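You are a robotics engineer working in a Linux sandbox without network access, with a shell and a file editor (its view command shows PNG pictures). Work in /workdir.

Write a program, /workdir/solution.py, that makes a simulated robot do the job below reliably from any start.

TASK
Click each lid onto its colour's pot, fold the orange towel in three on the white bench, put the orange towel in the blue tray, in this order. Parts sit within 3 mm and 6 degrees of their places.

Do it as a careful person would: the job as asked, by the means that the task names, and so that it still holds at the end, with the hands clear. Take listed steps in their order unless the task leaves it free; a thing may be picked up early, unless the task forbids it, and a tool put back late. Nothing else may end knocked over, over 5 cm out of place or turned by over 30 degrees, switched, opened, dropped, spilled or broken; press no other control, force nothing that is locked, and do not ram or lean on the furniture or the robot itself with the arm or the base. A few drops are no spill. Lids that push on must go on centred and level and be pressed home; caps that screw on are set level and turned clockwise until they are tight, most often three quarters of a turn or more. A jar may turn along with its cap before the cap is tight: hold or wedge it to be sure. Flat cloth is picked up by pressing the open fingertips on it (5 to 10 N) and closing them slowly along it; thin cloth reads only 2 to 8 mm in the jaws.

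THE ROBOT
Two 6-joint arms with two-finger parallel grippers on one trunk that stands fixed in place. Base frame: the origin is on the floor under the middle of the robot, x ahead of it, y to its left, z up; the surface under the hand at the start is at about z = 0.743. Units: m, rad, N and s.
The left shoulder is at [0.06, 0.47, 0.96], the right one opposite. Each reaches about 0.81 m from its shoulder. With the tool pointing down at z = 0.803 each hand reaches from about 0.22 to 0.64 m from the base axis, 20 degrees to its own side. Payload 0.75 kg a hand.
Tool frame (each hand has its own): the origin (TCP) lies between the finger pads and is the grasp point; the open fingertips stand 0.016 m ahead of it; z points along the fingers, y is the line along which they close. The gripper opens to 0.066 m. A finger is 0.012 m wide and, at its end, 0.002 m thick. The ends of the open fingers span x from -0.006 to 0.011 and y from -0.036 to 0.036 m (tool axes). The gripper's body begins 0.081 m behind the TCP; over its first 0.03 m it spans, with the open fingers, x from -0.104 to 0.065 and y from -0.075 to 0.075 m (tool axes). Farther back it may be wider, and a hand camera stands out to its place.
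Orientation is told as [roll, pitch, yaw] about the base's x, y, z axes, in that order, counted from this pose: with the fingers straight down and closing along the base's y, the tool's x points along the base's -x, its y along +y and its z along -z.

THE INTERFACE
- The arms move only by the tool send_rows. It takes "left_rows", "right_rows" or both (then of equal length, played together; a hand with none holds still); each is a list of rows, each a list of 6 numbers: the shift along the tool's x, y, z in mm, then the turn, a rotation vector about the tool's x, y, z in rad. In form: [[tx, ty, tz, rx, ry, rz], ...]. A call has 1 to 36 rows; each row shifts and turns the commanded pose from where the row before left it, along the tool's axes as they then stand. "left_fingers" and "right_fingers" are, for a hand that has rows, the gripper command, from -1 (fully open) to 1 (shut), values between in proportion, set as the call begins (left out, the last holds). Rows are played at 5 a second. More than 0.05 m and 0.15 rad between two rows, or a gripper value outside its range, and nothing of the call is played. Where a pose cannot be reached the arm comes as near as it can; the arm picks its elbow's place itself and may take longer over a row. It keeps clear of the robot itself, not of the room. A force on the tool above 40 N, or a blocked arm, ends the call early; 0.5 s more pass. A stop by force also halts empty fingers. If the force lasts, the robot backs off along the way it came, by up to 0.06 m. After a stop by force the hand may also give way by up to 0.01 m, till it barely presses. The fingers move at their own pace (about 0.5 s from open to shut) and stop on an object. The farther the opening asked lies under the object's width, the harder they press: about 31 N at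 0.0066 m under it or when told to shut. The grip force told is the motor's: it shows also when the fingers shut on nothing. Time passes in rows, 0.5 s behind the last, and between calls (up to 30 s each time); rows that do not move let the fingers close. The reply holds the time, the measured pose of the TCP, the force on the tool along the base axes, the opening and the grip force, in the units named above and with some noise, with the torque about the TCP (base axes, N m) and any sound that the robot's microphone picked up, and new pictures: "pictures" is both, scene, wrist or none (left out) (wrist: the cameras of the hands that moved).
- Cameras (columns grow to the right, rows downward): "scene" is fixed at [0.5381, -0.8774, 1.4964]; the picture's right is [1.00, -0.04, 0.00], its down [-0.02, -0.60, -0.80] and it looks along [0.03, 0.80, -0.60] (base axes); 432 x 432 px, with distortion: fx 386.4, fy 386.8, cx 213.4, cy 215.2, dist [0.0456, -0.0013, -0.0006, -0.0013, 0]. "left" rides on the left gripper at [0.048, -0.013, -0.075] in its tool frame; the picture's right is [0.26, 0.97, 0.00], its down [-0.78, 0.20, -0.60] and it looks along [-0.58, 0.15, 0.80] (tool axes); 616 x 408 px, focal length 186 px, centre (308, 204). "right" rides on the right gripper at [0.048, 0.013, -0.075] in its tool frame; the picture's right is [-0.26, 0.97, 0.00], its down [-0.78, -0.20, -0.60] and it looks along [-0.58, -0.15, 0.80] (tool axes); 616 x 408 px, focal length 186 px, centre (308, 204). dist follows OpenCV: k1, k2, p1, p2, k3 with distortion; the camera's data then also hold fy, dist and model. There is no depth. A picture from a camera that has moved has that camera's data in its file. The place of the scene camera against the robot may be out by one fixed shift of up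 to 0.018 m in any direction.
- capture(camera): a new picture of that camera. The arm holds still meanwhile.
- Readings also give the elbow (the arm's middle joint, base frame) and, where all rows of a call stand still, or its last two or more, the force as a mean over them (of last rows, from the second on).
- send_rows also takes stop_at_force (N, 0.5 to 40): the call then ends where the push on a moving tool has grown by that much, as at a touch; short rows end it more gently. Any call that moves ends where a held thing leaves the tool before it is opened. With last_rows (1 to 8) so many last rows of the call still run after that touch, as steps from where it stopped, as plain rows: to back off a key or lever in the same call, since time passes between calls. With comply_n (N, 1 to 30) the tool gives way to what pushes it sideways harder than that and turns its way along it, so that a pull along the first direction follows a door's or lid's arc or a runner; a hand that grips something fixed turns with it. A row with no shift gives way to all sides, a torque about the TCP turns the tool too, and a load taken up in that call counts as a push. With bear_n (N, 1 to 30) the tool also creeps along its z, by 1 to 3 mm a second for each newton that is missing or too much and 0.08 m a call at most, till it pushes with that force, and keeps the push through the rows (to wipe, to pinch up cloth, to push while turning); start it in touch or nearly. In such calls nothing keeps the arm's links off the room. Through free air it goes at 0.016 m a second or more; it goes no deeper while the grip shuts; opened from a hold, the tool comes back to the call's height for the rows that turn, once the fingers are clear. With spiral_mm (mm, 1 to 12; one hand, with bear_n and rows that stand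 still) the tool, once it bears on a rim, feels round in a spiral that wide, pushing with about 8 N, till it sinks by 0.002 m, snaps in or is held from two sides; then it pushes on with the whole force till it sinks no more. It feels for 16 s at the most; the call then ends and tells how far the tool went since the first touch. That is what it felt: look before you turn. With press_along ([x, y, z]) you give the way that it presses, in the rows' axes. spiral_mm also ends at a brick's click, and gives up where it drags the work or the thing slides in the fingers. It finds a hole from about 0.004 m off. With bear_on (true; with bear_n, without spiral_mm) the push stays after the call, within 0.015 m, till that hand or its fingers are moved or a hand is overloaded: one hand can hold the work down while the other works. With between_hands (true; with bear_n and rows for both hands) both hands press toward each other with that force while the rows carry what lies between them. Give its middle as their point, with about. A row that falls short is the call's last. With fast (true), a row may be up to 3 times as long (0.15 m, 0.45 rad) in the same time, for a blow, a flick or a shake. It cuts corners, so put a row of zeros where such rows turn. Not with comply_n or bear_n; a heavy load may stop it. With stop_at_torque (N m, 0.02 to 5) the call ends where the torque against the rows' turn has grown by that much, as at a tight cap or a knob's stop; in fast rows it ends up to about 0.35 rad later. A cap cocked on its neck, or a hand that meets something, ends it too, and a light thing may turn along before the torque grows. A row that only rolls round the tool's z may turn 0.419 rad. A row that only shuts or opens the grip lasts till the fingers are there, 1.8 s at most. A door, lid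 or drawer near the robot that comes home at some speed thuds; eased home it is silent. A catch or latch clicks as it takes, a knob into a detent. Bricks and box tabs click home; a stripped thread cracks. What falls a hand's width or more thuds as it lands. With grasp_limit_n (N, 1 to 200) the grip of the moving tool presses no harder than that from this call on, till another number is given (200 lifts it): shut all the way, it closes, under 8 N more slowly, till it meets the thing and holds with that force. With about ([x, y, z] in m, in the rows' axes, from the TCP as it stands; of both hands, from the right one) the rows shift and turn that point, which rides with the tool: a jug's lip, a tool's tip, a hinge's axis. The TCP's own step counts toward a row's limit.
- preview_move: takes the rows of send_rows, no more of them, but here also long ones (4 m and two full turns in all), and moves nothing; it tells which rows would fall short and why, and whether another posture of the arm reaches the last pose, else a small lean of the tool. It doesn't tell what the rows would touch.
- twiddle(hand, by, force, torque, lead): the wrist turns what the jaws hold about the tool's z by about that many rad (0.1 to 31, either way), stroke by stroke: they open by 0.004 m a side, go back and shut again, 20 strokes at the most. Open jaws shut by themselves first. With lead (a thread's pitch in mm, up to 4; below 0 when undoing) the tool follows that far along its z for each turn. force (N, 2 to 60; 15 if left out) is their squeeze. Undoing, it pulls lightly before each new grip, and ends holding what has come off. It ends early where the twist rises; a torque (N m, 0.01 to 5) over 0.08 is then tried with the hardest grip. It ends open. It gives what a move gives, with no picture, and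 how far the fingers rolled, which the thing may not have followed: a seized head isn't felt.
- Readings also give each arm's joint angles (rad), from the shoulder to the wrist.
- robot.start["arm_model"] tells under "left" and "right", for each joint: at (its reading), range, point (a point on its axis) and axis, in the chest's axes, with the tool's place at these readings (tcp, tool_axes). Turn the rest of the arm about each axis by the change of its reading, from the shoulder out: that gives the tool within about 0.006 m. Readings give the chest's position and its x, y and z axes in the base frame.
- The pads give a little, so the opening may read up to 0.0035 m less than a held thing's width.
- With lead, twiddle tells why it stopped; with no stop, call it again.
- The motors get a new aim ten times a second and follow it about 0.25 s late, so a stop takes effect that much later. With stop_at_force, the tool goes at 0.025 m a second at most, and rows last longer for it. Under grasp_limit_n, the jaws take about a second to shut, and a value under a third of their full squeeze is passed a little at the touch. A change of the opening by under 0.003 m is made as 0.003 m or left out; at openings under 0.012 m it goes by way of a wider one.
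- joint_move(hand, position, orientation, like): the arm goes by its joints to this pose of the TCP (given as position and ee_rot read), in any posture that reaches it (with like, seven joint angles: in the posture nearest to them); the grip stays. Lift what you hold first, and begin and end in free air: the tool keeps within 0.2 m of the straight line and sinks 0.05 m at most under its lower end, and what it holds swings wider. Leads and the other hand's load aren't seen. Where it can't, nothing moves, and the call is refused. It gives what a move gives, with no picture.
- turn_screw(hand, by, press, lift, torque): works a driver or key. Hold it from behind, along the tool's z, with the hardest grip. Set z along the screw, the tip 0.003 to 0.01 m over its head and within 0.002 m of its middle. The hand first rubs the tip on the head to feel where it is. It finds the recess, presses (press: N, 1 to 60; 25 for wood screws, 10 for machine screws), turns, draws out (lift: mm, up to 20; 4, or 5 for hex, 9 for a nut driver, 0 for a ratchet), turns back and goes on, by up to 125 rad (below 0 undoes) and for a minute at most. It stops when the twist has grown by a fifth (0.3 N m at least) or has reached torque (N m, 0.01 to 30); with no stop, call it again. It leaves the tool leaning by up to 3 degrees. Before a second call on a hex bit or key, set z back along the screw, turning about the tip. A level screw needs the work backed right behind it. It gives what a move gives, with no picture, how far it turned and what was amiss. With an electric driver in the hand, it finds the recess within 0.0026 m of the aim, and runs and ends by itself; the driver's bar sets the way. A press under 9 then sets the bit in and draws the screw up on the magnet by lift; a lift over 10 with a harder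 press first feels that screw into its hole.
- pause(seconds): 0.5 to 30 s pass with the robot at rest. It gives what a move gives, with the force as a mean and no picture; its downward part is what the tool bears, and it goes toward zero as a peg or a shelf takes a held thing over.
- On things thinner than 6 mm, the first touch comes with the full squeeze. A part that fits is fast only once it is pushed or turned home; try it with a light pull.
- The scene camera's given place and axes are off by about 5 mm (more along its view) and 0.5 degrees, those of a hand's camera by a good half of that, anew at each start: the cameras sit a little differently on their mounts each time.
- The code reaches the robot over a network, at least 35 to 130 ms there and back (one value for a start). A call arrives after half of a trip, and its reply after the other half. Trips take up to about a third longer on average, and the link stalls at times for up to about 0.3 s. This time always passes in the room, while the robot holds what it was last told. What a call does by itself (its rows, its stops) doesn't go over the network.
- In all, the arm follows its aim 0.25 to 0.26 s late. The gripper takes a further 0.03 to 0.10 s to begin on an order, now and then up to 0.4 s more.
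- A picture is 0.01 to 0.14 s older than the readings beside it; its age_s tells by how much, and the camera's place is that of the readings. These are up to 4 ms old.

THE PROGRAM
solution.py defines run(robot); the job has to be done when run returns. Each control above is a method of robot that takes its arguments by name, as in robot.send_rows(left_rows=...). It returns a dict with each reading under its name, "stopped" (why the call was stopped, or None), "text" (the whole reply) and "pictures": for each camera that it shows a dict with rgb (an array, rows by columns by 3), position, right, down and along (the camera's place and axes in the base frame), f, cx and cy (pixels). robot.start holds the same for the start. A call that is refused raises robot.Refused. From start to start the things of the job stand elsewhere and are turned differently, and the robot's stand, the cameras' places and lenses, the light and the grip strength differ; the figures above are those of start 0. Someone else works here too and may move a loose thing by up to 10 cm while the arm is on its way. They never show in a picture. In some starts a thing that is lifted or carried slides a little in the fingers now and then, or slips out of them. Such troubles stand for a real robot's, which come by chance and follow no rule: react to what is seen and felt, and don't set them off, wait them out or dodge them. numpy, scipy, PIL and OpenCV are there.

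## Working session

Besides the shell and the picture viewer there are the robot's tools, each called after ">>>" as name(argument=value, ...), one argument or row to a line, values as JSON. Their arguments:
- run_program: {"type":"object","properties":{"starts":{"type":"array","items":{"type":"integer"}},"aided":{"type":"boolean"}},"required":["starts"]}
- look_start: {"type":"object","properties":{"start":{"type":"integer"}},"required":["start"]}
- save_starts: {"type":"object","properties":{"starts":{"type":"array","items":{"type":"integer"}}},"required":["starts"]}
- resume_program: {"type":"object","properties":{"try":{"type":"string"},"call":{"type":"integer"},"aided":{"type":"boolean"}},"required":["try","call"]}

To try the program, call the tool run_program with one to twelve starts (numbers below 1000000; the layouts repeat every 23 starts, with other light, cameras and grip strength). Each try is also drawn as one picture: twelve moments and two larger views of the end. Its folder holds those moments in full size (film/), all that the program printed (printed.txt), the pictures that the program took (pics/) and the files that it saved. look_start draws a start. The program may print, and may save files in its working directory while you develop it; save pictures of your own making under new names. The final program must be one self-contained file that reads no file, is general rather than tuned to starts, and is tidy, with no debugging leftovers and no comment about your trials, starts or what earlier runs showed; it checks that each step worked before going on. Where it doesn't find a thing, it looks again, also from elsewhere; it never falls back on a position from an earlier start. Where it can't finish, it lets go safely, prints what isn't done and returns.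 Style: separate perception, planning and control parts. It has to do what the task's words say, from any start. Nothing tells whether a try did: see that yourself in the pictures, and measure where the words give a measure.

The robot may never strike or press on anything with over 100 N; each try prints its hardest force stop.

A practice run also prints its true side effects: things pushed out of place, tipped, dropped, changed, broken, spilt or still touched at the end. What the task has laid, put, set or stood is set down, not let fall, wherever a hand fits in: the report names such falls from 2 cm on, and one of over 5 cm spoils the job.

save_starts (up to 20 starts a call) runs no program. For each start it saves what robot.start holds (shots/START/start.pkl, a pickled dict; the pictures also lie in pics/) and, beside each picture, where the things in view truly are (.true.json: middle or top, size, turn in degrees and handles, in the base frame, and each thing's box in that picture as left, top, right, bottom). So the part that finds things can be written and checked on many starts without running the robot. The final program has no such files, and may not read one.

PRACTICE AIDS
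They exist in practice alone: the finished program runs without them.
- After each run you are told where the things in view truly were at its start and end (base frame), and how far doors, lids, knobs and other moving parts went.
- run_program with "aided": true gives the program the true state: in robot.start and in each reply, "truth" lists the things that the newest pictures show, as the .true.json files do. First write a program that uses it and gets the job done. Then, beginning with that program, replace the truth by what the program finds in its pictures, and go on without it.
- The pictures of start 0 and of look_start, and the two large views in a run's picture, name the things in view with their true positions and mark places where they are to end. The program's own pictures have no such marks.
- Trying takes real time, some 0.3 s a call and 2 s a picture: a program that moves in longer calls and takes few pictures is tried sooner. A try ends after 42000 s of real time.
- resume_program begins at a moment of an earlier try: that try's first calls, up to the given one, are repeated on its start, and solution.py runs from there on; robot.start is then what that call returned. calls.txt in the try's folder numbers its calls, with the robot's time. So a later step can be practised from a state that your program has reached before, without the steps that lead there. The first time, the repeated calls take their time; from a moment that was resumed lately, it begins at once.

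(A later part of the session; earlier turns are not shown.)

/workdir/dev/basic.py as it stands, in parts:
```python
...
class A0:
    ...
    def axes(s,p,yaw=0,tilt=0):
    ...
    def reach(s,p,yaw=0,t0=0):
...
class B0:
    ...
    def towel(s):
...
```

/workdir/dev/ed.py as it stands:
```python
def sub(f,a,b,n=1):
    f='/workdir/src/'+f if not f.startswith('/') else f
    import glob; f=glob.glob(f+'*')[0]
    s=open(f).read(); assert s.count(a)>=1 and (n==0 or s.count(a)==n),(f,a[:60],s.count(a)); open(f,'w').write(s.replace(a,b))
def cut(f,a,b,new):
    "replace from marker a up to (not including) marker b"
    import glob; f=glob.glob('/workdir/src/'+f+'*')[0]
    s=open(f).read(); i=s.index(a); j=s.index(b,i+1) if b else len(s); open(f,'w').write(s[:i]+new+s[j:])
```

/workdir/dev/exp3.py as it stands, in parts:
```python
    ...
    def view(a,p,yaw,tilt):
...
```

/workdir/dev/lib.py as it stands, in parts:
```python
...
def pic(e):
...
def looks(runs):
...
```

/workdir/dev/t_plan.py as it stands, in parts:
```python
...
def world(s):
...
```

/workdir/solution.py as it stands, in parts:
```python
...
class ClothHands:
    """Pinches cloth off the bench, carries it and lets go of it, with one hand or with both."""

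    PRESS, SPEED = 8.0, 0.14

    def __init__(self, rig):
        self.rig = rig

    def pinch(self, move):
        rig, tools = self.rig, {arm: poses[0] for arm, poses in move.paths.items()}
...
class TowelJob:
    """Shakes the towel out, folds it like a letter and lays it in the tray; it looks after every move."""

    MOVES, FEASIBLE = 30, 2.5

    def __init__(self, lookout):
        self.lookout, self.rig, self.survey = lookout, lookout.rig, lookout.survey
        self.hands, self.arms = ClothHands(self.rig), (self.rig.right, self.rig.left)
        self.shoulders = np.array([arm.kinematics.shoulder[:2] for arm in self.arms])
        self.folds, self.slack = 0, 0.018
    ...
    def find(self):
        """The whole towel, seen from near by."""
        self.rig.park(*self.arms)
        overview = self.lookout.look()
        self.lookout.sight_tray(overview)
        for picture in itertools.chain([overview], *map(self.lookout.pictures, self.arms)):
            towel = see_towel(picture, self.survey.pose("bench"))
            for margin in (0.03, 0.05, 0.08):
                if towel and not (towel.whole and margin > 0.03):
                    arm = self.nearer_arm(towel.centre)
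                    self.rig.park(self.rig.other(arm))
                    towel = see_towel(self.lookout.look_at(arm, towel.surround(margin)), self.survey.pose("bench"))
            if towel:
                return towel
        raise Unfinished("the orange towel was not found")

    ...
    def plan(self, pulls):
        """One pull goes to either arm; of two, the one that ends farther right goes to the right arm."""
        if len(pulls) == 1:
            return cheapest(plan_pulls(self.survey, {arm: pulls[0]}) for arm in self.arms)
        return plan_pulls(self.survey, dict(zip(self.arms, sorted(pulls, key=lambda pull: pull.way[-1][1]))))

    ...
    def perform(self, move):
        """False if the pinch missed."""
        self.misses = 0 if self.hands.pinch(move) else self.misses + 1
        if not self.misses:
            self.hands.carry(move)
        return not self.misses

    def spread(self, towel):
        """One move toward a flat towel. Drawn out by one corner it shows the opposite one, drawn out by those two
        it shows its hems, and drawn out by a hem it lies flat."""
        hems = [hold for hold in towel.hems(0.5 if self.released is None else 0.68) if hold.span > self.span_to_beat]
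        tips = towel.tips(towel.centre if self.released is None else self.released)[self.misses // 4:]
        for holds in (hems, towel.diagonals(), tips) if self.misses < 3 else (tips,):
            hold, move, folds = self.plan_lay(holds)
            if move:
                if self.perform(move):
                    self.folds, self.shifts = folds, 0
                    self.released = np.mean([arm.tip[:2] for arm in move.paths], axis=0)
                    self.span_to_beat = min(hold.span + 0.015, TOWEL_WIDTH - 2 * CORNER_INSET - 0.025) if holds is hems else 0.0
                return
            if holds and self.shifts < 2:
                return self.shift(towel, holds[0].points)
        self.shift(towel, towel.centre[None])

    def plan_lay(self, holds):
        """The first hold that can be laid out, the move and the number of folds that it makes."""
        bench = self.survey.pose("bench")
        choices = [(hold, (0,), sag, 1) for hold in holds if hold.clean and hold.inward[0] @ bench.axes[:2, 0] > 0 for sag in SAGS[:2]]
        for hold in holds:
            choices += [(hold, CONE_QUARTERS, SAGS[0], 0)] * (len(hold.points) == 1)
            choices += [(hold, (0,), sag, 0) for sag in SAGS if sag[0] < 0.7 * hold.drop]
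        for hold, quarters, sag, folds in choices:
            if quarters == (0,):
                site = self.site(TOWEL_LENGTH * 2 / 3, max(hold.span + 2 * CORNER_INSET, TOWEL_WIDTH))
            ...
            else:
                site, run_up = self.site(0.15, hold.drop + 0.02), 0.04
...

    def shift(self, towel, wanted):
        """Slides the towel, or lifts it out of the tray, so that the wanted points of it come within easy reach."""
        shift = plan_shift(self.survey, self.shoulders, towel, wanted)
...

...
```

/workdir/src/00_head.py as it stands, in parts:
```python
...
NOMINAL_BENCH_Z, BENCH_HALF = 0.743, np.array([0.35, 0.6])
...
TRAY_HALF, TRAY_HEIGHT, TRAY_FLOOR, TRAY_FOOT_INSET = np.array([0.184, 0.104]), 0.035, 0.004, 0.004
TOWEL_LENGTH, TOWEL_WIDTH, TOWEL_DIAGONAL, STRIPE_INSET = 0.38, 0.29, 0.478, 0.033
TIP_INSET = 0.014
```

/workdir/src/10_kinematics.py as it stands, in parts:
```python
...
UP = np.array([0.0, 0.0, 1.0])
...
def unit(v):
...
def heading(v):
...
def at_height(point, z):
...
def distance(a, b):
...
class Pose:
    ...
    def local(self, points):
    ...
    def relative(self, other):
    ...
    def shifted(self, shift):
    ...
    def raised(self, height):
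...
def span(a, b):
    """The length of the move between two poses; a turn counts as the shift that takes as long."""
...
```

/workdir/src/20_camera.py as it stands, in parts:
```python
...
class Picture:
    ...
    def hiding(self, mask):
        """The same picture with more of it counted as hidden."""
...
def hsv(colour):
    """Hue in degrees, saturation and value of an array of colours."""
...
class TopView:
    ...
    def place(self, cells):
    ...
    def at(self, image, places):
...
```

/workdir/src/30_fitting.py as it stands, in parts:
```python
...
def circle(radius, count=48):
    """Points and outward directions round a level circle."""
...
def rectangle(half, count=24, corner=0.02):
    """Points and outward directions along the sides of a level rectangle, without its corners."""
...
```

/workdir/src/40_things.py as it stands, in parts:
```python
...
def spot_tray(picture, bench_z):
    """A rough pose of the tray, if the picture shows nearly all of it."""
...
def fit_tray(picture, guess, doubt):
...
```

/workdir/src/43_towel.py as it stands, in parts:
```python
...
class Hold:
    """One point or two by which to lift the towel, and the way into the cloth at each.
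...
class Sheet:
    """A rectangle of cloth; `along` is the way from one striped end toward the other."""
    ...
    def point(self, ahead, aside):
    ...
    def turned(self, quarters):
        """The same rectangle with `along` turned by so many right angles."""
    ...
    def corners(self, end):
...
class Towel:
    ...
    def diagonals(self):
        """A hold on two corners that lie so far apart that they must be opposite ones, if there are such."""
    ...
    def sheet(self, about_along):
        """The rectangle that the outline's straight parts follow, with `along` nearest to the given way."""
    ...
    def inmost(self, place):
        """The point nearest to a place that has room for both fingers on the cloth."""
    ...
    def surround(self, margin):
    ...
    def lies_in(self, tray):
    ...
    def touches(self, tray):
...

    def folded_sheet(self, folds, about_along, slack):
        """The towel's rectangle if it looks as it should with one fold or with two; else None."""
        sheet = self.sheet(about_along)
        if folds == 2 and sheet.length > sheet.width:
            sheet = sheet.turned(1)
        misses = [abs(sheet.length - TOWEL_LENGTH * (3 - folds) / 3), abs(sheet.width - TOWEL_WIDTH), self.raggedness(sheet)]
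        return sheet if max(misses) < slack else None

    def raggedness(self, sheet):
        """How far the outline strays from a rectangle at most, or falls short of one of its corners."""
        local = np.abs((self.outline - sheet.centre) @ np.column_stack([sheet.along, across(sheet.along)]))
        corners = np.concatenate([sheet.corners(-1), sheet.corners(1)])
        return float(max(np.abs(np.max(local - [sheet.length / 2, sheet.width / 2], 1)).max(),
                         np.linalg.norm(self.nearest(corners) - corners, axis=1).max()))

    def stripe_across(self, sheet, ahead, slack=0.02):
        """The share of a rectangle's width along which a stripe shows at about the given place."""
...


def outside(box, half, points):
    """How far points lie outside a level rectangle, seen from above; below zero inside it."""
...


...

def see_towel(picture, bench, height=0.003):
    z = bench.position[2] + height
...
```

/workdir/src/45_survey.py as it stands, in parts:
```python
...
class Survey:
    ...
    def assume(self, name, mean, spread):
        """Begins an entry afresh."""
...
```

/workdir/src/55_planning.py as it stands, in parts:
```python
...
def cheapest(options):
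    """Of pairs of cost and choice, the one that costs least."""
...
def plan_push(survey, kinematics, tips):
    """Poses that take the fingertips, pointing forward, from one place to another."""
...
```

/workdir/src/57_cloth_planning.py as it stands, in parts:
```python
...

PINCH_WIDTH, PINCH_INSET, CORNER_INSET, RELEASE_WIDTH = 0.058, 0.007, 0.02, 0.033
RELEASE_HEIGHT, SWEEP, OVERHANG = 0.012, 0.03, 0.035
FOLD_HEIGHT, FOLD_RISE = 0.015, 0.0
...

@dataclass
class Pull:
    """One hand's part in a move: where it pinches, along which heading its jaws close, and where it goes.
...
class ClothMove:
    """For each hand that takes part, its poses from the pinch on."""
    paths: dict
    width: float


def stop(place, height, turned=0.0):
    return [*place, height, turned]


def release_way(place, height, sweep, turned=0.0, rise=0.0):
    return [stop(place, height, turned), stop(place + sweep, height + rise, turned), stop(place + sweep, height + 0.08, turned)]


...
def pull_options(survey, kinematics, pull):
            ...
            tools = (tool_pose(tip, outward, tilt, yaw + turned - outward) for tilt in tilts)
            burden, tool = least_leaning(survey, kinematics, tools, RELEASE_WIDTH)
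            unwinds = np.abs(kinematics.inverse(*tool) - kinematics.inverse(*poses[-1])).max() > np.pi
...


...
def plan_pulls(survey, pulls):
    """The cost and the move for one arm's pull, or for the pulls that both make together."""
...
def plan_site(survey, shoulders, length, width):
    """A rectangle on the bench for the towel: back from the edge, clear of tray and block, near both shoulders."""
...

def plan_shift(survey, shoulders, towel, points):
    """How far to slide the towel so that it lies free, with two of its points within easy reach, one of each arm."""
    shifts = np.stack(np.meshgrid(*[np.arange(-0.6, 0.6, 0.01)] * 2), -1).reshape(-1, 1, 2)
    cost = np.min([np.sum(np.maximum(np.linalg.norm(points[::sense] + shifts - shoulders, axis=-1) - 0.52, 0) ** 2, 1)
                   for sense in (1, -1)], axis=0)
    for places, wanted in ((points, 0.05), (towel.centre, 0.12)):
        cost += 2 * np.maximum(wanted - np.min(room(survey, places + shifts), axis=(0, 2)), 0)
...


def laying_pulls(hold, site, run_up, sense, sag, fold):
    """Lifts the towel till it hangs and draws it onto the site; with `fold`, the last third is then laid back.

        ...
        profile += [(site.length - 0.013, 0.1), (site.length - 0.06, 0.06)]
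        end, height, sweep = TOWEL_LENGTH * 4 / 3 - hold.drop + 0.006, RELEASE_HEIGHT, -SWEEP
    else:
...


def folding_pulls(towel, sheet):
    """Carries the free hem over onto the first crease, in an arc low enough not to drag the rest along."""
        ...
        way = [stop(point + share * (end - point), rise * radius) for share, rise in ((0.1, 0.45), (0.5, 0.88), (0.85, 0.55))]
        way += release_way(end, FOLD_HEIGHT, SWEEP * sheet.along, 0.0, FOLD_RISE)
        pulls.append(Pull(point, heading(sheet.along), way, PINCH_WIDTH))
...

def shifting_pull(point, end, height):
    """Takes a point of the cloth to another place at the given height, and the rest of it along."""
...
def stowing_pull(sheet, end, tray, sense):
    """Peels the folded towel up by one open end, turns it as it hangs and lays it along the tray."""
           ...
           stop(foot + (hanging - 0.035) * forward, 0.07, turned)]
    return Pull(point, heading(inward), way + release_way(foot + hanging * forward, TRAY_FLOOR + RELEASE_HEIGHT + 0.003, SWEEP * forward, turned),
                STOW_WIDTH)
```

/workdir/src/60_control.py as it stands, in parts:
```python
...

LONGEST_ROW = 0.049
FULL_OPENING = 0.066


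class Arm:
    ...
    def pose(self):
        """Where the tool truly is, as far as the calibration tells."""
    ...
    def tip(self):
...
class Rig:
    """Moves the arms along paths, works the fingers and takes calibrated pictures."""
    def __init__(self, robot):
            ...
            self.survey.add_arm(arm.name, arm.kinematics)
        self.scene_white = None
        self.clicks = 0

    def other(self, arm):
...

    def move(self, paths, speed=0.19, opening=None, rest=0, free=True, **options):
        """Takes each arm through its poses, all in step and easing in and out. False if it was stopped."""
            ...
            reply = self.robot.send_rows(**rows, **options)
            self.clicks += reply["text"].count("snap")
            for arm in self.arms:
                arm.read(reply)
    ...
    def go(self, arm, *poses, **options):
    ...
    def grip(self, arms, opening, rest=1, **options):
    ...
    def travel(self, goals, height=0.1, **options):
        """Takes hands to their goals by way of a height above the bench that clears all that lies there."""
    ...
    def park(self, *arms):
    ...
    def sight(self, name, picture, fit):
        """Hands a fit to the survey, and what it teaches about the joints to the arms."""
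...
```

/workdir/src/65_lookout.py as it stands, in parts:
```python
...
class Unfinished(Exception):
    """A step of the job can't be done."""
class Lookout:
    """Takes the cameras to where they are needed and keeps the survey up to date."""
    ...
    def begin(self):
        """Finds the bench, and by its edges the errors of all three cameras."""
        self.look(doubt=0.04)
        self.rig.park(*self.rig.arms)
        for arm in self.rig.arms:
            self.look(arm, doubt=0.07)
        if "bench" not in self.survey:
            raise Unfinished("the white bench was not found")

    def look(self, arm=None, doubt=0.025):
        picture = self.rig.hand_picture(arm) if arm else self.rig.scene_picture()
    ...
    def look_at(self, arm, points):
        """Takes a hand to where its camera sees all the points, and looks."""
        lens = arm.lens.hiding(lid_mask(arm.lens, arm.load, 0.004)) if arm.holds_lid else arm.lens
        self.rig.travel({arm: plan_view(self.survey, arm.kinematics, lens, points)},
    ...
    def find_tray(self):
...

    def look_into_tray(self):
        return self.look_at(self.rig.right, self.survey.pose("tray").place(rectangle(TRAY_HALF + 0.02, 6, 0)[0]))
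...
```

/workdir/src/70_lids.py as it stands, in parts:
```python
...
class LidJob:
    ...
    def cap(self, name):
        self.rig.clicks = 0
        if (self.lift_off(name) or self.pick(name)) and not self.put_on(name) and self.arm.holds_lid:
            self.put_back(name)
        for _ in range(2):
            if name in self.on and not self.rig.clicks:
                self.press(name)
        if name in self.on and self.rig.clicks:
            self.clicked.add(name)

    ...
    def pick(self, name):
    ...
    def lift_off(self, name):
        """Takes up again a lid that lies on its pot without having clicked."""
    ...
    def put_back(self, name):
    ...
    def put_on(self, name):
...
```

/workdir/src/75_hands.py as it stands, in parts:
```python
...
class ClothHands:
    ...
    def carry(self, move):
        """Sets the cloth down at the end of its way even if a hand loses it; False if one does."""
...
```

View /workdir/view/b.jpg

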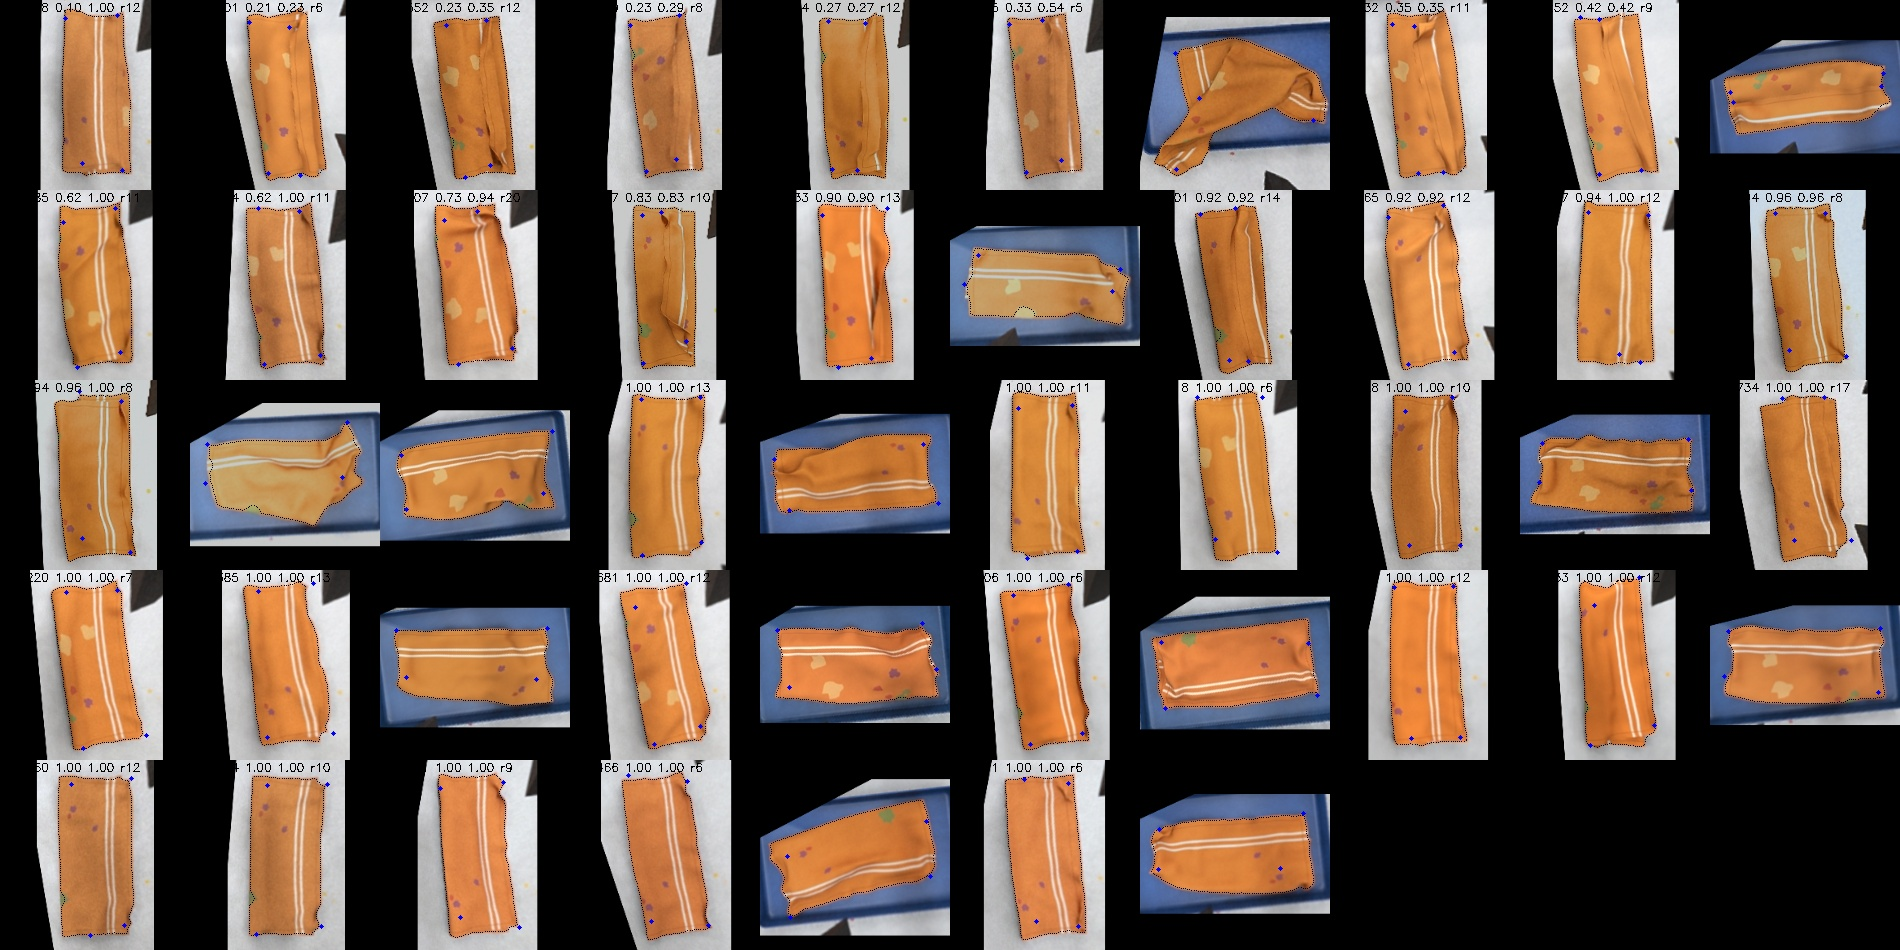

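View /workdir/view/a.jpg

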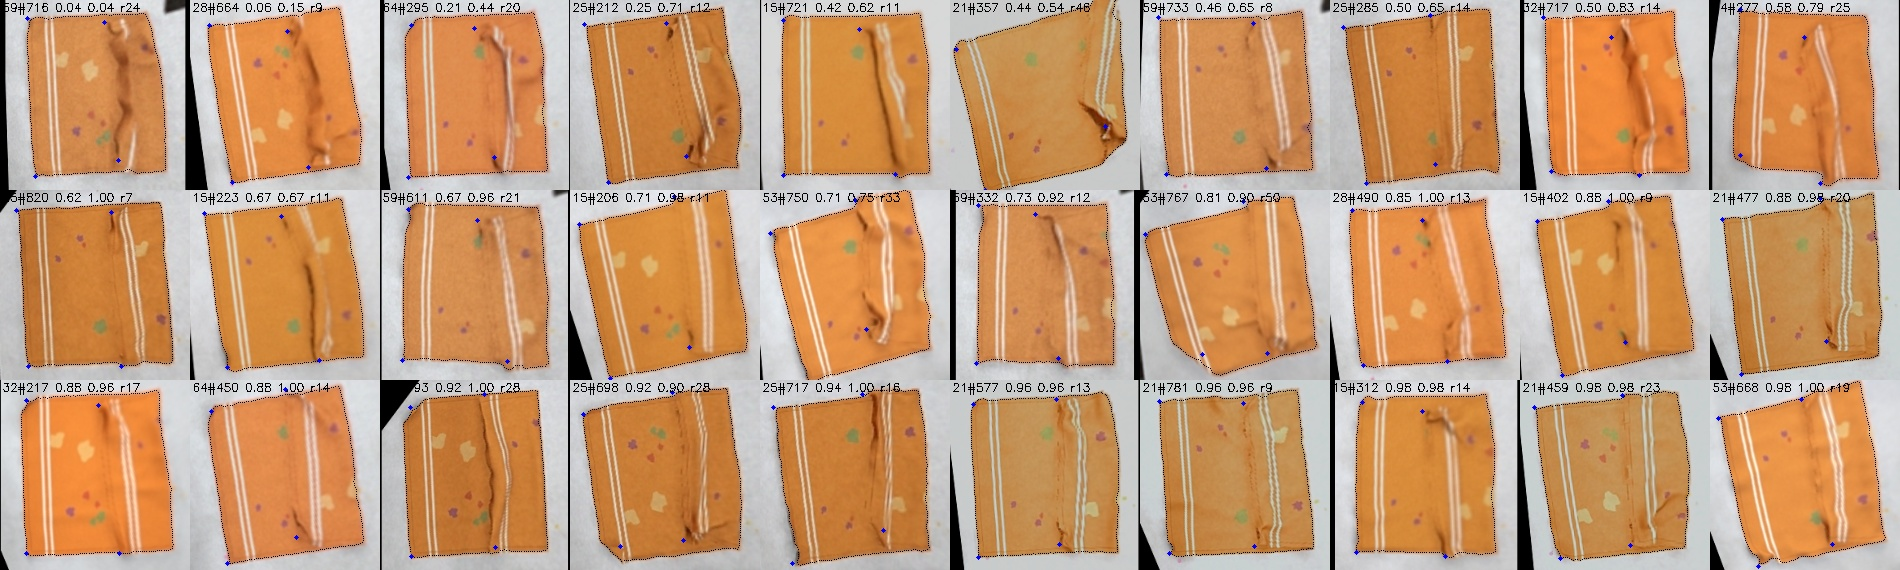

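```bash
cd /workdir/dev && cat > t_stripe.py <<'E'
from lib import *
def amount(t,sheet,ahead):
    steps=np.arange(-0.027,0.027,0.001)
    c=t.view.at(t.view.colour,sheet.point(ahead+steps[:,None],np.linspace(-0.45,0.45,45)*sheet.width))
    on=t.view.at(t.depth,sheet.point(ahead+steps[:,None],np.linspace(-0.45,0.45,45)*sheet.width))>.004
    pale=1-hsv(c)[1]/np.median(hsv(t.view.colour[t.mask])[1])
    return np.percentile((pale*on).sum(0),[15,30,50])
for name,e,p,b in looks(sys.argv[1]):
    if e['op'] in sys.argv[2:] and not name.startswith(('46','45')):
        two=e['op']!='LAY';t=see_towel(pic(p),b,.013 if two else .005);sh=t.sheet(e['u'])
        if two and sh.length>sh.width: sh=sh.turned(1)
        if two: v=max((t.stripe_across(sh,k*(sh.length/2-.036),.018),*amount(t,sh,k*(sh.length/2-.036))) for k in(-1,1))
        else: v=(t.stripe_across(sh,1.5*sh.length-.372+.033,.018),*amount(t,sh,1.5*sh.length-.372+.033))
        print('%.1f'%v[2],name,e['op'][0],'%.2f'%v[0])
E
python t_stripe.py 020 fold stow | sort -n | tr '\n' '|'; echo; python t_stripe.py 020 LAY | sort -n | tr '\n' '|'
```

```text
-0.6 25#319 s 0.33|-0.5 25#552 f 0.35|-0.4 53#252 f 0.42|-0.4 53#701 f 0.23|-0.4 59#489 f 0.29|-0.3 59#645 f 0.54|-0.1 53#432 f 0.35|0.7 21#594 f 0.27|1.6 21#212 s 0.90|2.1 21#797 f 0.83|2.2 25#301 f 0.92|3.4 21#512 s 1.00|3.6 32#233 f 0.90|3.8 53#270 s 0.96|4.6 32#252 s 1.00|4.9 28#238 s 0.98|5.6 25#570 s 1.00|5.7 25#228 f 1.00|5.8 25#734 f 1.00|6.0 32#424 s 1.00|6.1 21#194 f 0.96|6.1 28#403 s 1.00|6.4 59#750 f 1.00|6.4 64#484 s 1.00|6.6 59#348 f 1.00|6.7 15#258 s 1.00|7.0 64#311 f 1.00|7.1 53#565 f 0.92|7.2 32#597 f 1.00|7.3 59#262 s 1.00|7.3 64#689 s 1.00|7.4 28#507 f 0.94|7.4 59#244 f 1.00|7.6 32#733 f 1.00|7.6 64#466 f 1.00|7.6 64#671 f 1.00|7.7 32#406 f 1.00|7.9 28#220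 f 1.00|7.9 28#681 f 1.00|8.0 15#585 f 1.00|8.1 15#328 f 1.00|8.2 28#385 f 1.00|8.3 15#239 f 1.00|8.3 59#804 f 1.00|8.4 15#418 f 1.00|8.7 15#737 f 1.00|8.9 21#494 f 1.00|
-2.6 28#664 L 0.15|-2.6 59#716 L 0.04|-1.2 15#721 L 0.62|0.1 15#223 L 0.67|0.1 32#717 L 0.83|1.1 21#357 L 0.54|1.8 64#277 L 0.79|2.0 64#295 L 0.44|2.9 25#212 L 0.71|3.2 25#193 L 1.00|3.5 25#717 L 1.00|3.6 59#332 L 0.92|4.2 25#698 L 0.90|5.1 53#750 L 0.75|5.2 25#285 L 0.65|5.5 25#535 L 1.00|5.6 59#733 L 0.65|5.9 32#581 L 1.00|6.3 25#820 L 1.00|6.5 25#265 L 1.00|6.5 28#352 L 1.00|6.6 21#178 L 1.00|6.7 21#459 L 0.98|6.7 21#577 L 0.96|6.7 28#203 L 1.00|7.1 59#611 L 0.96|7.3 21#781 L 0.96|7.6 32#700 L 1.00|7.9 28#490 L 1.00|8.1 21#375 L 1.00|8.2 53#416 L 1.00|8.4 15#312 L 0.98|8.4 28#369 L 1.00|8.6 64#655 L 1.00|9.0 32#217 L 0.96|9.1 21#477 L 0.98|9.2 15#402 L 1.00|9.3 15#704 L 1.00|9.4 32#390 L 1.00|9.5 15#569 L 1.00|9.5 53#685 L 1.00|9.6 59#628 L 1.00|9.8 59#315 L 1.00|9.8 64#638 L 1.00|9.9 59#454 L 1.00|10.1 53#668 L 1.00|10.2 59#227 L 1.00|10.3 15#206 L 0.98|10.3 28#646 L 1.00|10.4 53#767 L 0.90|10.4 64#433 L 1.00|10.7 59#472 L 1.00|10.8 53#549 L 1.00|10.8 59#788 L 1.00|11.0 64#450 L 1.00|11.1 53#236 L 1.00|
```

```bash
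cd /workdir && cp -r src src_020 && cd dev && python - <<'E'
from ed import *
# ---- perception of the fold
cut('43','    def folded_sheet(','    def raggedness(','''    def folded_sheet(self, folds, about_along, slack):
        """The towel's rectangle if it looks as it should with one fold or with two; else None.

        Its size and outline must be right within `slack`, and the top flap must show its double stripe, which a
        curled or tucked hem does not.
        """
        sheet = self.sheet(about_along)
        if folds == 2 and sheet.length > sheet.width:
            sheet = sheet.turned(1)
        misses = [sheet.length - TOWEL_LENGTH * (3 - folds) / 3, sheet.width - TOWEL_WIDTH, self.raggedness(sheet)]
        flap = sheet.length if folds == 2 else TOWEL_LENGTH - CREASE - sheet.length
        stripe = sheet.length / 2 - flap + STRIPE_INSET
        white = max(self.white_across(sheet, side * stripe) for side in (1, -1)[:folds])
        return sheet if np.abs(misses).max() < slack and white > STRIPE_WHITE / 2 else None

''')
cut('43','    def stripe_across(','def outside(','''    def white_across(self, sheet, ahead):
        """How wide a band of white runs across most of a rectangle at about the given place."""
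        step = 0.001
        places = sheet.point(ahead + np.arange(-0.028, 0.028, step)[:, None], np.linspace(-0.45, 0.45, 45) * sheet.width)
        saturation = hsv(self.view.at(self.view.colour, places))[1]
        pale = np.maximum(1 - saturation / (np.percentile(saturation, 60, axis=0) + 1e-6), 0)
        return step * np.percentile(np.sum(pale * (self.view.at(self.depth, places) > 0.004), 0), 30)


''')
sub('00','TOWEL_LENGTH, TOWEL_WIDTH, TOWEL_DIAGONAL, STRIPE_INSET = 0.38, 0.29, 0.478, 0.033\nTIP_INSET = 0.014\n','''TOWEL_LENGTH, TOWEL_WIDTH, TOWEL_DIAGONAL, CREASE = 0.38, 0.29, 0.478, 0.008
STRIPE_INSET, STRIPE_WHITE = 0.034, 0.008

FULL_OPENING, PINCH_WIDTH = 0.066, 0.054
PINCH_INSET, TIP_INSET, CORNER_INSET = 0.006, 0.014, 0.02
''')
sub('60','LONGEST_ROW = 0.049\nFULL_OPENING = 0.066\n','LONGEST_ROW = 0.049\n')
cut('57','PINCH_WIDTH, PINCH_INSET, CORNER_INSET','@dataclass','''RELEASE_HEIGHT, SWEEP, OVERHANG = 0.013, 0.05, 0.035
STOW_INSET, STOW_WIDTH, STOW_SWEEP = 0.02, 0.06, 0.04
SAGS = ((0.1, 0.043), (0.16, 0.088), (0.22, 0.148), (0.3, 0.22))


''')
sub('57','''def release_way(place, height, sweep, turned=0.0, rise=0.0):
    return [stop(place, height, turned), stop(place + sweep, height + rise, turned),''','''def release_way(place, height, sweep, turned=0.0):
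    return [stop(place, height, turned), stop(place + sweep, height, turned),''')
sub('57','tools, RELEASE_WIDTH)','tools, FULL_OPENING)')
sub('57','- hold.drop + 0.006, RELEASE_HEIGHT','- hold.drop - 0.002, RELEASE_HEIGHT')
sub('57','release_way(end, FOLD_HEIGHT, SWEEP * sheet.along, 0.0, FOLD_RISE)','release_way(end, RELEASE_HEIGHT, SWEEP * sheet.along)')
cut('57','    return Pull(point, heading(inward), way + release_way(foot + hanging',None,'''    way += release_way(foot + hanging * forward, TRAY_FLOOR + RELEASE_HEIGHT + 0.002, STOW_SWEEP * forward, turned)
    return Pull(point, heading(inward), way, STOW_WIDTH)


''')
sub('57','''    paths: dict
    width: float
''','''    paths: dict
    width: float

    def following(self, before, after):
        """The same move toward a thing that has gone from one pose to another."""
        return ClothMove({arm: [after.carry(before.relative(pose)) for pose in poses] for arm, poses in self.paths.items()},
                         self.width)
''')
sub('57','axis=-1) - 0.52, 0) ** 2','axis=-1) - 0.57, 0) ** 2')
sub('57','((points, 0.05), (towel.centre, 0.12))','((points, 0.06), (towel.centre, 0.13))')
E
cat > t_stripe.py <<'E'
from lib import *
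for name,e,p,b in looks(sys.argv[1]):
    if e['op'] in sys.argv[2:] and not name.startswith(('46','45')):
        n=1+(e['op']!='LAY');t=see_towel(pic(p),b,.003+.004*n);w=[];f=t.white_across
        t.white_across=lambda *a:w.append(f(*a)) or w[-1]
        ok=t.folded_sheet(n,e['u'],.018 if n==1 else .026)
        print('%.1f'%(1000*max(w)),name,e['op'][0],int(bool(ok)))
E
python t_stripe.py 020 fold stow | sort -n | tr '\n' '|'; echo; python t_stripe.py 020 LAY | sort -n | head -24| tr '\n' '|'
```

```text
0.3 53#252 f 0|0.3 53#701 f 0|0.4 25#319 s 0|0.5 53#432 f 0|0.6 25#552 f 0|0.7 59#489 f 0|0.8 59#645 f 0|2.0 21#594 f 0|2.6 25#301 f 0|3.2 21#797 f 0|4.8 32#233 f 1|5.5 53#270 s 1|5.6 25#228 f 1|5.7 28#238 s 1|5.7 59#348 f 1|6.0 32#252 s 1|6.2 25#734 f 1|6.5 25#570 s 1|6.6 32#424 s 1|6.7 64#484 s 1|6.8 21#512 s 0|7.0 15#258 s 1|7.2 28#403 s 1|7.4 59#750 f 1|7.4 64#311 f 1|7.5 32#597 f 1|7.7 32#406 f 1|7.8 32#733 f 1|7.9 59#262 s 1|8.0 28#681 f 1|8.0 64#689 s 0|8.1 53#565 f 1|8.1 64#466 f 1|8.3 28#220 f 1|8.3 28#385 f 1|8.3 28#507 f 1|8.3 59#244 f 1|8.4 59#804 f 1|8.6 21#194 f 1|8.6 64#671 f 1|8.7 15#239 f 1|8.7 15#418 f 1|8.7 15#585 f 1|8.8 15#328 f 1|9.1 15#737 f 1|9.2 21#494 f 1|10.0 21#212 s 1|
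0.8 28#664 L 0|1.0 59#716 L 0|1.4 15#721 L 0|1.9 15#223 L 0|2.9 32#717 L 0|3.6 21#357 L 0|3.7 64#277 L 0|4.0 64#295 L 0|4.6 25#717 L 1|4.8 59#332 L 1|4.9 25#193 L 0|5.2 25#698 L 0|5.4 25#285 L 1|5.6 25#212 L 1|6.1 32#581 L 1|6.7 25#535 L 0|6.7 53#750 L 0|6.9 28#352 L 0|7.0 59#733 L 1|7.1 25#265 L 0|7.4 25#820 L 1|7.7 59#611 L 0|8.1 28#203 L 1|8.2 53#416 L 1|
```

```bash
cd /workdir/dev && python - <<'E'
from ed import *
sub('00','0.034, 0.008','0.034, 0.009')
sub('65','''        self.look(doubt=0.04)
        self.rig.park(*self.rig.arms)
''','''        self.look(doubt=0.05)
        if "bench" in self.survey and abs(self.survey["bench"][2]) > 0.5:
            raise Unfinished("the bench stands too much askew for both arms to work on it")
        self.rig.park(*self.rig.arms)
''')
sub('70','''        self.rig.clicks = 0
        if (self.lift_off(name) or self.pick(name)) and not self.put_on(name) and self.arm.holds_lid:
            self.put_back(name)
''','''        self.rig.clicks = 0
        try:
            if self.lift_off(name) or self.pick(name):
                self.put_on(name)
        finally:
            if self.arm.holds_lid:
                self.put_back(name)
''')
E
cat > ../src/75_hands.py <<'E'
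# ======================================================================================
# Control: the towel
# ======================================================================================

class ClothHands:
    """Pinches cloth off the bench, carries it and lets go of it, with one hand or with both."""

    PRESS, SPEED = 8.0, 0.14

    def __init__(self, rig):
        self.rig, self.misses = rig, 0

    def perform(self, move):
        """False if the pinch missed."""
        if self.pinch(move):
            self.carry(move)
        return not self.misses

    def pinch(self, move):
        rig, tools = self.rig, {arm: poses[0] for arm, poses in move.paths.items()}
        rig.park(*rig.arms)
        self.misses += 1
        if not rig.travel({arm: tool.raised(0.025) for arm, tool in tools.items()}, opening=move.width):
            return False
        if self.touch_down(tools):
            rig.grip(tools, 0.0)
        for arm in tools:
            arm.push = np.zeros(3)
        rig.move({arm: [tool.raised(0.025)] for arm, tool in tools.items()})
        if all(arm.holds_cloth for arm in tools):
            self.misses = 0
        else:
            self.let_go({arm: [tool.raised(0.025), tool.raised(0.08)] for arm, tool in tools.items()})
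        return not self.misses

    def touch_down(self, tools):
        """Lets the hands sink under a light push till they rest on something; it is firmer after a miss."""
        for arm in tools:
            arm.push = -UP * (self.PRESS + 3 * min(self.misses - 1, 2))
        heights = {arm: 0.017 for arm in tools}
        for _ in range(6):
            if not self.rig.move({arm: [tool.raised(heights[arm] - 0.0006)] for arm, tool in tools.items()}, free=False):
                return False
            before, heights = heights, {arm: max(arm.pose.position[2] - tool.position[2], -0.01) for arm, tool in tools.items()}
            if all(before[arm] - heights[arm] < 0.0015 and before[arm] < 0.017 for arm in tools):
                break
        return True

    def advance(self, move, count):
        """Carries the cloth through the first stops of its way; gives the rest of the move."""
        self.rig.move({arm: poses[1:count + 1] for arm, poses in move.paths.items()}, speed=self.SPEED, free=False)
        return ClothMove({arm: poses[count - 1:] for arm, poses in move.paths.items()}, move.width)

    def carry(self, move):
        """Sets the cloth down at the end of its way, also if one of two hands loses it."""
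        ways = {arm: poses[1:-2] for arm, poses in move.paths.items()}
        for first in (0, -2):
            if not any(arm.holds_cloth for arm in ways):
                break
            if self.rig.move({arm: poses[first:] for arm, poses in ways.items()}, speed=self.SPEED, free=False):
                return self.let_go({arm: poses[-2:] for arm, poses in move.paths.items()})
        self.let_go({arm: [arm.pose, arm.pose.raised(0.03)] for arm in ways})

    def let_go(self, ways):
        self.rig.grip(ways, FULL_OPENING, rest=0)
        self.rig.move({arm: poses[:1] for arm, poses in ways.items()}, speed=0.08, free=False)
        self.rig.move({arm: poses[1:] for arm, poses in ways.items()}, speed=0.08)


class TrayMover:
    """Slides the tray aside where it takes up the part of the bench that both arms reach, and back again."""

    def __init__(self, lookout):
        self.lookout, self.rig, self.survey = lookout, lookout.rig, lookout.survey
        self.moved = np.zeros(3)

    @property
    def displaced(self):
        return abs(self.moved @ self.survey.pose("tray").axes[:, 1]) > 0.015

    def slide(self, aside):
        """Pushes the tray sideways by so much, with the open fingers against the middle of a long wall."""
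        tray = self.lookout.check_tray()
        way = np.sign(aside) * tray.axes[:, 1]
        wall = tray.position - TRAY_HALF[1] * way + UP * TRAY_HEIGHT / 2
        arm = self.rig.nearer(wall)
        first, last = plan_push(self.survey, arm.kinematics, [wall - 0.025 * way, wall + (abs(aside) - 0.002) * way])
        self.rig.park(*self.rig.arms)
        self.rig.travel({arm: first.raised(0.05)}, opening=FULL_OPENING)
        self.rig.go(arm, first, last, speed=0.05, free=False)
        self.rig.go(arm, arm.pose.shifted(-0.012 * way), arm.pose.shifted(0.05 * UP - 0.02 * way))
        self.moved = self.moved + self.lookout.check_tray().position - tray.position

    def slide_back(self):
        for _ in range(3):
            if self.displaced:
                self.slide(-self.moved @ self.survey.pose("tray").axes[:, 1])


class TowelJob:
    """Shakes the towel out, folds it like a letter and lays it in the tray; it looks after every move."""

    MOVES, FEASIBLE = 60, 2.5
    SLACK = {1: 0.019, 2: 0.027}

    def __init__(self, lookout):
        self.lookout, self.rig, self.survey = lookout, lookout.rig, lookout.survey
        self.hands, self.arms = ClothHands(self.rig), (self.rig.right, self.rig.left)
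        self.shoulders = np.array([arm.kinematics.shoulder[:2] for arm in self.arms])
        self.folds, self.redone = 0, {1: 0, 2: 0}
        self.released, self.span_to_beat, self.shifts = None, 0.0, 0

    def run(self):
        tray = TrayMover(self.lookout)
        aside = plan_tray_shift(self.survey, self.shoulders)
        if aside:
            tray.slide(aside)
        try:
            self.fold_and_stow()
        finally:
            tray.slide_back()
        if aside:
            self.fold_and_stow()

    def fold_and_stow(self):
        for _ in range(self.MOVES):
            towel = self.lookout.find_towel(0.003 + 0.004 * self.folds)
            sheet = self.check_folds(towel)
            if not sheet:
                self.spread(towel)
            elif self.folds == 1:
                self.fold(towel, sheet)
            elif towel.lies_in(self.survey.pose("tray")):
                return
            else:
                self.stow(sheet)
        raise Unfinished("the towel could not be laid in the tray" if self.folds == 2 else "the towel could not be folded")

    def check_folds(self, towel):
        """The towel's rectangle if the folds made so far are neat; otherwise the folding begins anew."""
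        if self.folds:
            slack = self.SLACK[self.folds] + 0.002 * min(self.redone[self.folds], 4)
            sheet = towel.folded_sheet(self.folds, self.survey.pose("bench").axes[:2, 0], slack)
            if sheet:
                return sheet
            self.redone[self.folds] += 1
        self.folds = 0
        return None

    def plan(self, pulls):
        """One pull goes to either arm; of two, the one that ends farther right goes to the right arm."""
        if len(pulls) == 1:
            return cheapest(plan_pulls(self.survey, {arm: pulls[0]}) for arm in self.arms)
        return plan_pulls(self.survey, dict(zip(self.arms, sorted(pulls, key=lambda pull: pull.way[-1][1]))))

    def spread(self, towel):
        """One move toward a flat towel. Drawn out by one corner it shows the opposite one, drawn out by those two
        it shows its hems, and drawn out by a hem it lies flat."""
        hems = [hold for hold in towel.hems(0.5 if self.released is None else 0.68) if hold.span > self.span_to_beat]
        tips = towel.tips(towel.centre if self.released is None else self.released)[self.hands.misses // 4:]
        for holds in (hems, towel.diagonals(), tips) if self.hands.misses < 3 else (tips,):
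            hold, move, folds = self.plan_lay(holds)
            if move:
                if self.hands.perform(move):
                    self.folds, self.shifts = folds, 0
                    self.released = np.mean([arm.tip[:2] for arm in move.paths], axis=0)
                    self.span_to_beat = min(hold.span + 0.015, TOWEL_WIDTH - 2 * CORNER_INSET - 0.025) if holds is hems else 0.0
                return
            if holds and self.shifts < 2:
                return self.shift(towel, holds[0].points)
        self.shift(towel, towel.centre[None])

    def plan_lay(self, holds):
        """The first hold that can be laid out, the move and the number of folds that it makes."""
        bench = self.survey.pose("bench")
        choices = [(hold, (0,), sag, 1) for hold in holds if hold.clean and hold.inward[0] @ bench.axes[:2, 0] > 0 for sag in SAGS[:2]]
        for hold in holds:
            choices += [(hold, (1, 3), SAGS[0], 0)] * (len(hold.points) == 1)
            choices += [(hold, (0,), sag, 0) for sag in SAGS if sag[0] < 0.7 * hold.drop]
        for hold, quarters, sag, folds in choices:
            if quarters == (0,):
                site = plan_site(self.survey, self.shoulders, TOWEL_LENGTH * 2 / 3, max(hold.span + 2 * CORNER_INSET, TOWEL_WIDTH))
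                run_up = BENCH_HALF[0] + bench.local(at_height(site.centre, 0))[0] - site.length / 2 + OVERHANG
            else:
                site, run_up = plan_site(self.survey, self.shoulders, 0.15, hold.drop + 0.02), 0.04
            cost, move = cheapest(self.plan(laying_pulls(hold, site.turned(quarter), run_up, sense, sag, folds))
                                  for quarter in quarters for sense in (1, -1)[:len(hold.points)])
            if cost < self.FEASIBLE:
                return hold, move, folds
        return None, None, 0

    def shift(self, towel, wanted):
        """Slides the towel, or lifts it out of the tray, so that the wanted points of it come within easy reach."""
        shift = plan_shift(self.survey, self.shoulders, towel, wanted)
        height = 0.3 if towel.touches(self.survey.pose("tray")) else 0.02
        best = towel.centre + 0.04 * unit(shift)
        points = [towel.inmost(best + offset[:2]) for offset in [np.zeros(2), *circle(0.08, 6)[0]]]
        plans = [self.plan([shifting_pull(point, point + shift + 0.015 * unit(shift), height)]) for point in points]
        self.hands.perform(cheapest((cost + 5 * distance(point, best), move) for point, (cost, move) in zip(points, plans))[1])
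        self.shifts += 1

    def fold(self, towel, sheet):
        cost, move = self.plan(folding_pulls(towel, sheet))
        if cost > self.FEASIBLE or self.hands.misses > 2:
            self.folds = 0
        elif self.hands.perform(move):
            self.folds = 2

    def stow(self, sheet):
        """Lays the folded towel in the tray, with one more look at the tray when the towel hangs above it."""
        tray = self.lookout.check_tray()
        move = cheapest(self.plan([stowing_pull(sheet, end, tray, sense)]) for end in (-1, 1) for sense in (-1, 1))[1]
        if self.hands.pinch(move):
            move = self.hands.advance(move, STOPS_TO_TRAY)
            self.lookout.sight_tray(self.lookout.look())
            moved = span(tray, self.survey.pose("tray")) > 0.015
            self.hands.carry(move.following(tray, self.survey.pose("tray")) if moved else move)


E
cat > ../src/90_run.py <<'E'
# ======================================================================================
# The job
# ======================================================================================

def run(robot):
    rig = Rig(robot)
    lookout = Lookout(rig)
    steps = [("click each lid onto its pot", LidJob), ("fold the towel in three and put it in the tray", TowelJob)]
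    try:
        lookout.begin()
        while steps:
            steps[0][1](lookout).run()
            steps.pop(0)
    except (Unfinished, robot.Refused) as trouble:
        print(f"Not done: {'; '.join(name for name, _ in steps)} ({trouble}).")
    if rig.has_moved:
        rig.park(*rig.arms)
E
python - <<'E'
from ed import *
sub('57','STOW_INSET, STOW_WIDTH, STOW_SWEEP = 0.02, 0.06, 0.04','STOW_INSET, STOW_WIDTH, STOW_SWEEP, STOPS_TO_TRAY = 0.02, 0.06, 0.04, 5')
sub('57','def plan_shift(','''def plan_tray_shift(survey, shoulders):
    """How far the tray has to go sideways, within the bench, for the right arm to reach the site beside it."""
    site = plan_site(survey, shoulders, TOWEL_LENGTH * 2 / 3, TOWEL_WIDTH)
    if distance(site.corners(1)[0], shoulders[0]) < 0.68:
        return 0.0
    walls = survey.pose("bench").local(survey.pose("tray").place(rectangle(TRAY_HALF, 2, 0)[0]))
    free = BENCH_HALF[1] + walls[:, 1].min() - 0.005
    return -free if free > 0.04 else 0.0


def plan_shift(''')
sub('60','''        self.scene_white = None
        self.clicks = 0
''','''        self.scene_white, self.clicks, self.has_moved = None, 0, False
''')
sub('60','''            self.clicks += reply["text"].count("snap")
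''','''            self.clicks, self.has_moved = self.clicks + reply["text"].count("snap"), True
''')
sub('60','''    def move(self, paths''','''    def nearer(self, place):
        return min(self.arms, key=lambda arm: distance(arm.kinematics.shoulder[:2], place[:2]))

    def move(self, paths''')
sub('65','''        """Finds the bench, and by its edges the errors of all three cameras."""''','''        """Finds the bench and the tray, and by their edges the errors of all three cameras."""''')
sub('65','''            raise Unfinished("the white bench was not found")
''','''            raise Unfinished("the white bench was not found")
        self.find_tray()
''')
sub('65','''        lens = arm.lens.hiding(''','''        self.rig.park(self.rig.other(arm))
        lens = arm.lens.hiding(''')
cut('65','    def look_into_tray(',None,'''    def check_tray(self):
        """The tray's pose by a fresh look from near by."""
        if not self.sight_tray(self.look_into_tray()):
            self.find_tray()
        return self.survey.pose("tray")

    def look_into_tray(self):
        return self.look_at(self.rig.right, self.survey.pose("tray").place(rectangle(TRAY_HALF + 0.02, 6, 0)[0]))

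    def sight_tray(self, picture):
        guess = spot_tray(picture, self.survey.bench_z)
        return self.rig.sight("tray", picture, guess and fit_tray(picture, guess, 0.03))

    def find_towel(self, height):
        """The whole towel, seen from near by; its edges lie at about this height."""
        self.rig.park(*self.rig.arms)
        overview = self.look()
        self.sight_tray(overview)
        for picture in itertools.chain([overview], *map(self.pictures, self.rig.arms)):
            towel = see_towel(picture, self.survey.pose("bench"), height)
            for margin in (0.03, 0.05, 0.08):
                if towel and not (towel.whole and margin > 0.03):
                    picture = self.look_at(self.rig.nearer(towel.centre), towel.surround(margin))
                    towel = see_towel(picture, self.survey.pose("bench"), height)
            if towel:
                return towel
        raise Unfinished("the orange towel was not found")


''')
sub('43','def see_towel(picture, bench, height=0.003):','def see_towel(picture, bench, height):')
E
cat > t_ideal.py <<'E'
from t_plan import *
import types
def job(s):
    S,arms=world(s);return TowelJob(types.SimpleNamespace(rig=types.SimpleNamespace(right=arms[0],left=arms[1]),survey=S))
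if __name__=='__main__':
  for s in map(int,sys.argv[1:]):
    J=job(s);S=J.survey;r0=distance(plan_site(S,J.shoulders,TOWEL_LENGTH*2/3,TOWEL_WIDTH).corners(1)[0],J.shoulders[0]);a=plan_tray_shift(S,J.shoulders);t=S.pose('tray');S.assume('tray',[*t.place([0,a,0])[:2],S['tray'][2]],[1]*3)
    site=plan_site(S,J.shoulders,TOWEL_LENGTH*2/3,TOWEL_WIDTH);b=S.pose('bench');ru=BENCH_HALF[0]+b.local(at_height(site.centre,0))[0]-site.length/2+OVERHANG
    h=Hold(site.point(-site.length/2+PINCH_INSET,np.array([.125,-.125])),np.array([site.along]*2),.25,.344,True)
    print(s,'bench',S['bench'].round(2),'r0 %.2f aside %.2f'%(r0,a),'site',site.centre,'reach %.2f %.2f'%tuple(distance(site.corners(1)[k],J.shoulders[k]) for k in(0,1)),end=' ')
    for sag,f in((SAGS[0],1),(SAGS[1],1),(SAGS[0],0),(SAGS[1],0),(SAGS[2],0)):
        c,m=cheapest(J.plan(laying_pulls(h,site,ru,k,sag,f)) for k in(1,-1));print('%.1f'%c,end=' ')
    f=Sheet(site.point(.063,0),site.along,.127,.29);print('stow %.1f'%cheapest(J.plan([stowing_pull(f,e,S.pose('tray'),k)]) for e in(-1,1) for k in(-1,1))[0],flush=True)
E
python t_ideal.py 22 114 35 161 46 12 9 & python t_ideal.py 0 4 7 18 10 19; wait
```

```text
0 bench [0.57 0.16 0.02] r0 0.66 aside 0.00 site [0.421 0.114] reach 0.66 0.53 0.1 0.1 0.1 0.1 0.1 stow 0.1
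22 bench [0.55 0.37 0.03] r0 0.74 aside -0.12 site [0.4   0.186] reach 0.70 0.48 0.2 0.1 2.3 0.1 0.1 stow 0.9
4 bench [ 0.6   0.03 -0.07] r0 0.59 aside 0.00 site [0.44  0.006] reach 0.59 0.61 0.1 0.1 0.1 0.1 0.1 stow 0.0
114 bench [0.6  0.32 0.03] r0 0.74 aside -0.12 site [0.452 0.133] reach 0.70 0.55 0.2 0.1 2.4 0.1 0.1 stow 0.7
7 bench [ 0.61  0.01 -0.12] r0 0.57 aside 0.00 site [ 0.447 -0.018] reach 0.57 0.64 0.1 0.1 0.1 0.1 0.1 stow 0.0
18 bench [ 0.62  0.05 -0.1 ] r0 0.61 aside 0.00 site [0.461 0.028] reach 0.61 0.63 0.1 0.1 0.1 0.1 0.1 stow 0.0
10 bench [ 0.57  0.04 -0.03] r0 0.56 aside 0.00 site [ 0.415 -0.021] reach 0.56 0.60 0.2 0.2 0.2 0.2 0.2 stow 0.0
19 bench [ 0.6   0.09 -0.09] r0 0.63 aside 0.00 site [0.447 0.067] reach 0.63 0.59 0.1 0.1 0.1 0.1 0.1 stow 0.1Traceback (most recent call last):
  File "/workdir/dev/t_ideal.py", line 7, in <module>
    J=job(s);S=J.survey;r0=distance(plan_site(S,J.shoulders,TOWEL_LENGTH*2/3,TOWEL_WIDTH).corners(1)[0],J.shoulders[0]);a=plan_tray_shift(S,J.shoulders);t=S.pose('tray');S.assume('tray',[*t.place([0,a,0])[:2],S['tray'][2]],[1]*3)
  File "/workdir/dev/t_ideal.py", line 4, in job
    S,arms=world(s);return TowelJob(types.SimpleNamespace(rig=types.SimpleNamespace(right=arms[0],left=arms[1]),survey=S))
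           ~~~~~^^^
  File "/workdir/dev/t_plan.py", line 7, in world
    S.assume('tray',tr['centre'][:2]+[yaw],[1]*3);b=T['paint pot block'];S.assume('block',b['centre'][:2]+[np.radians(b['yaw'])],[1]*3)
                    ~~^^^^^^^^^^
KeyError: 'centre'
```

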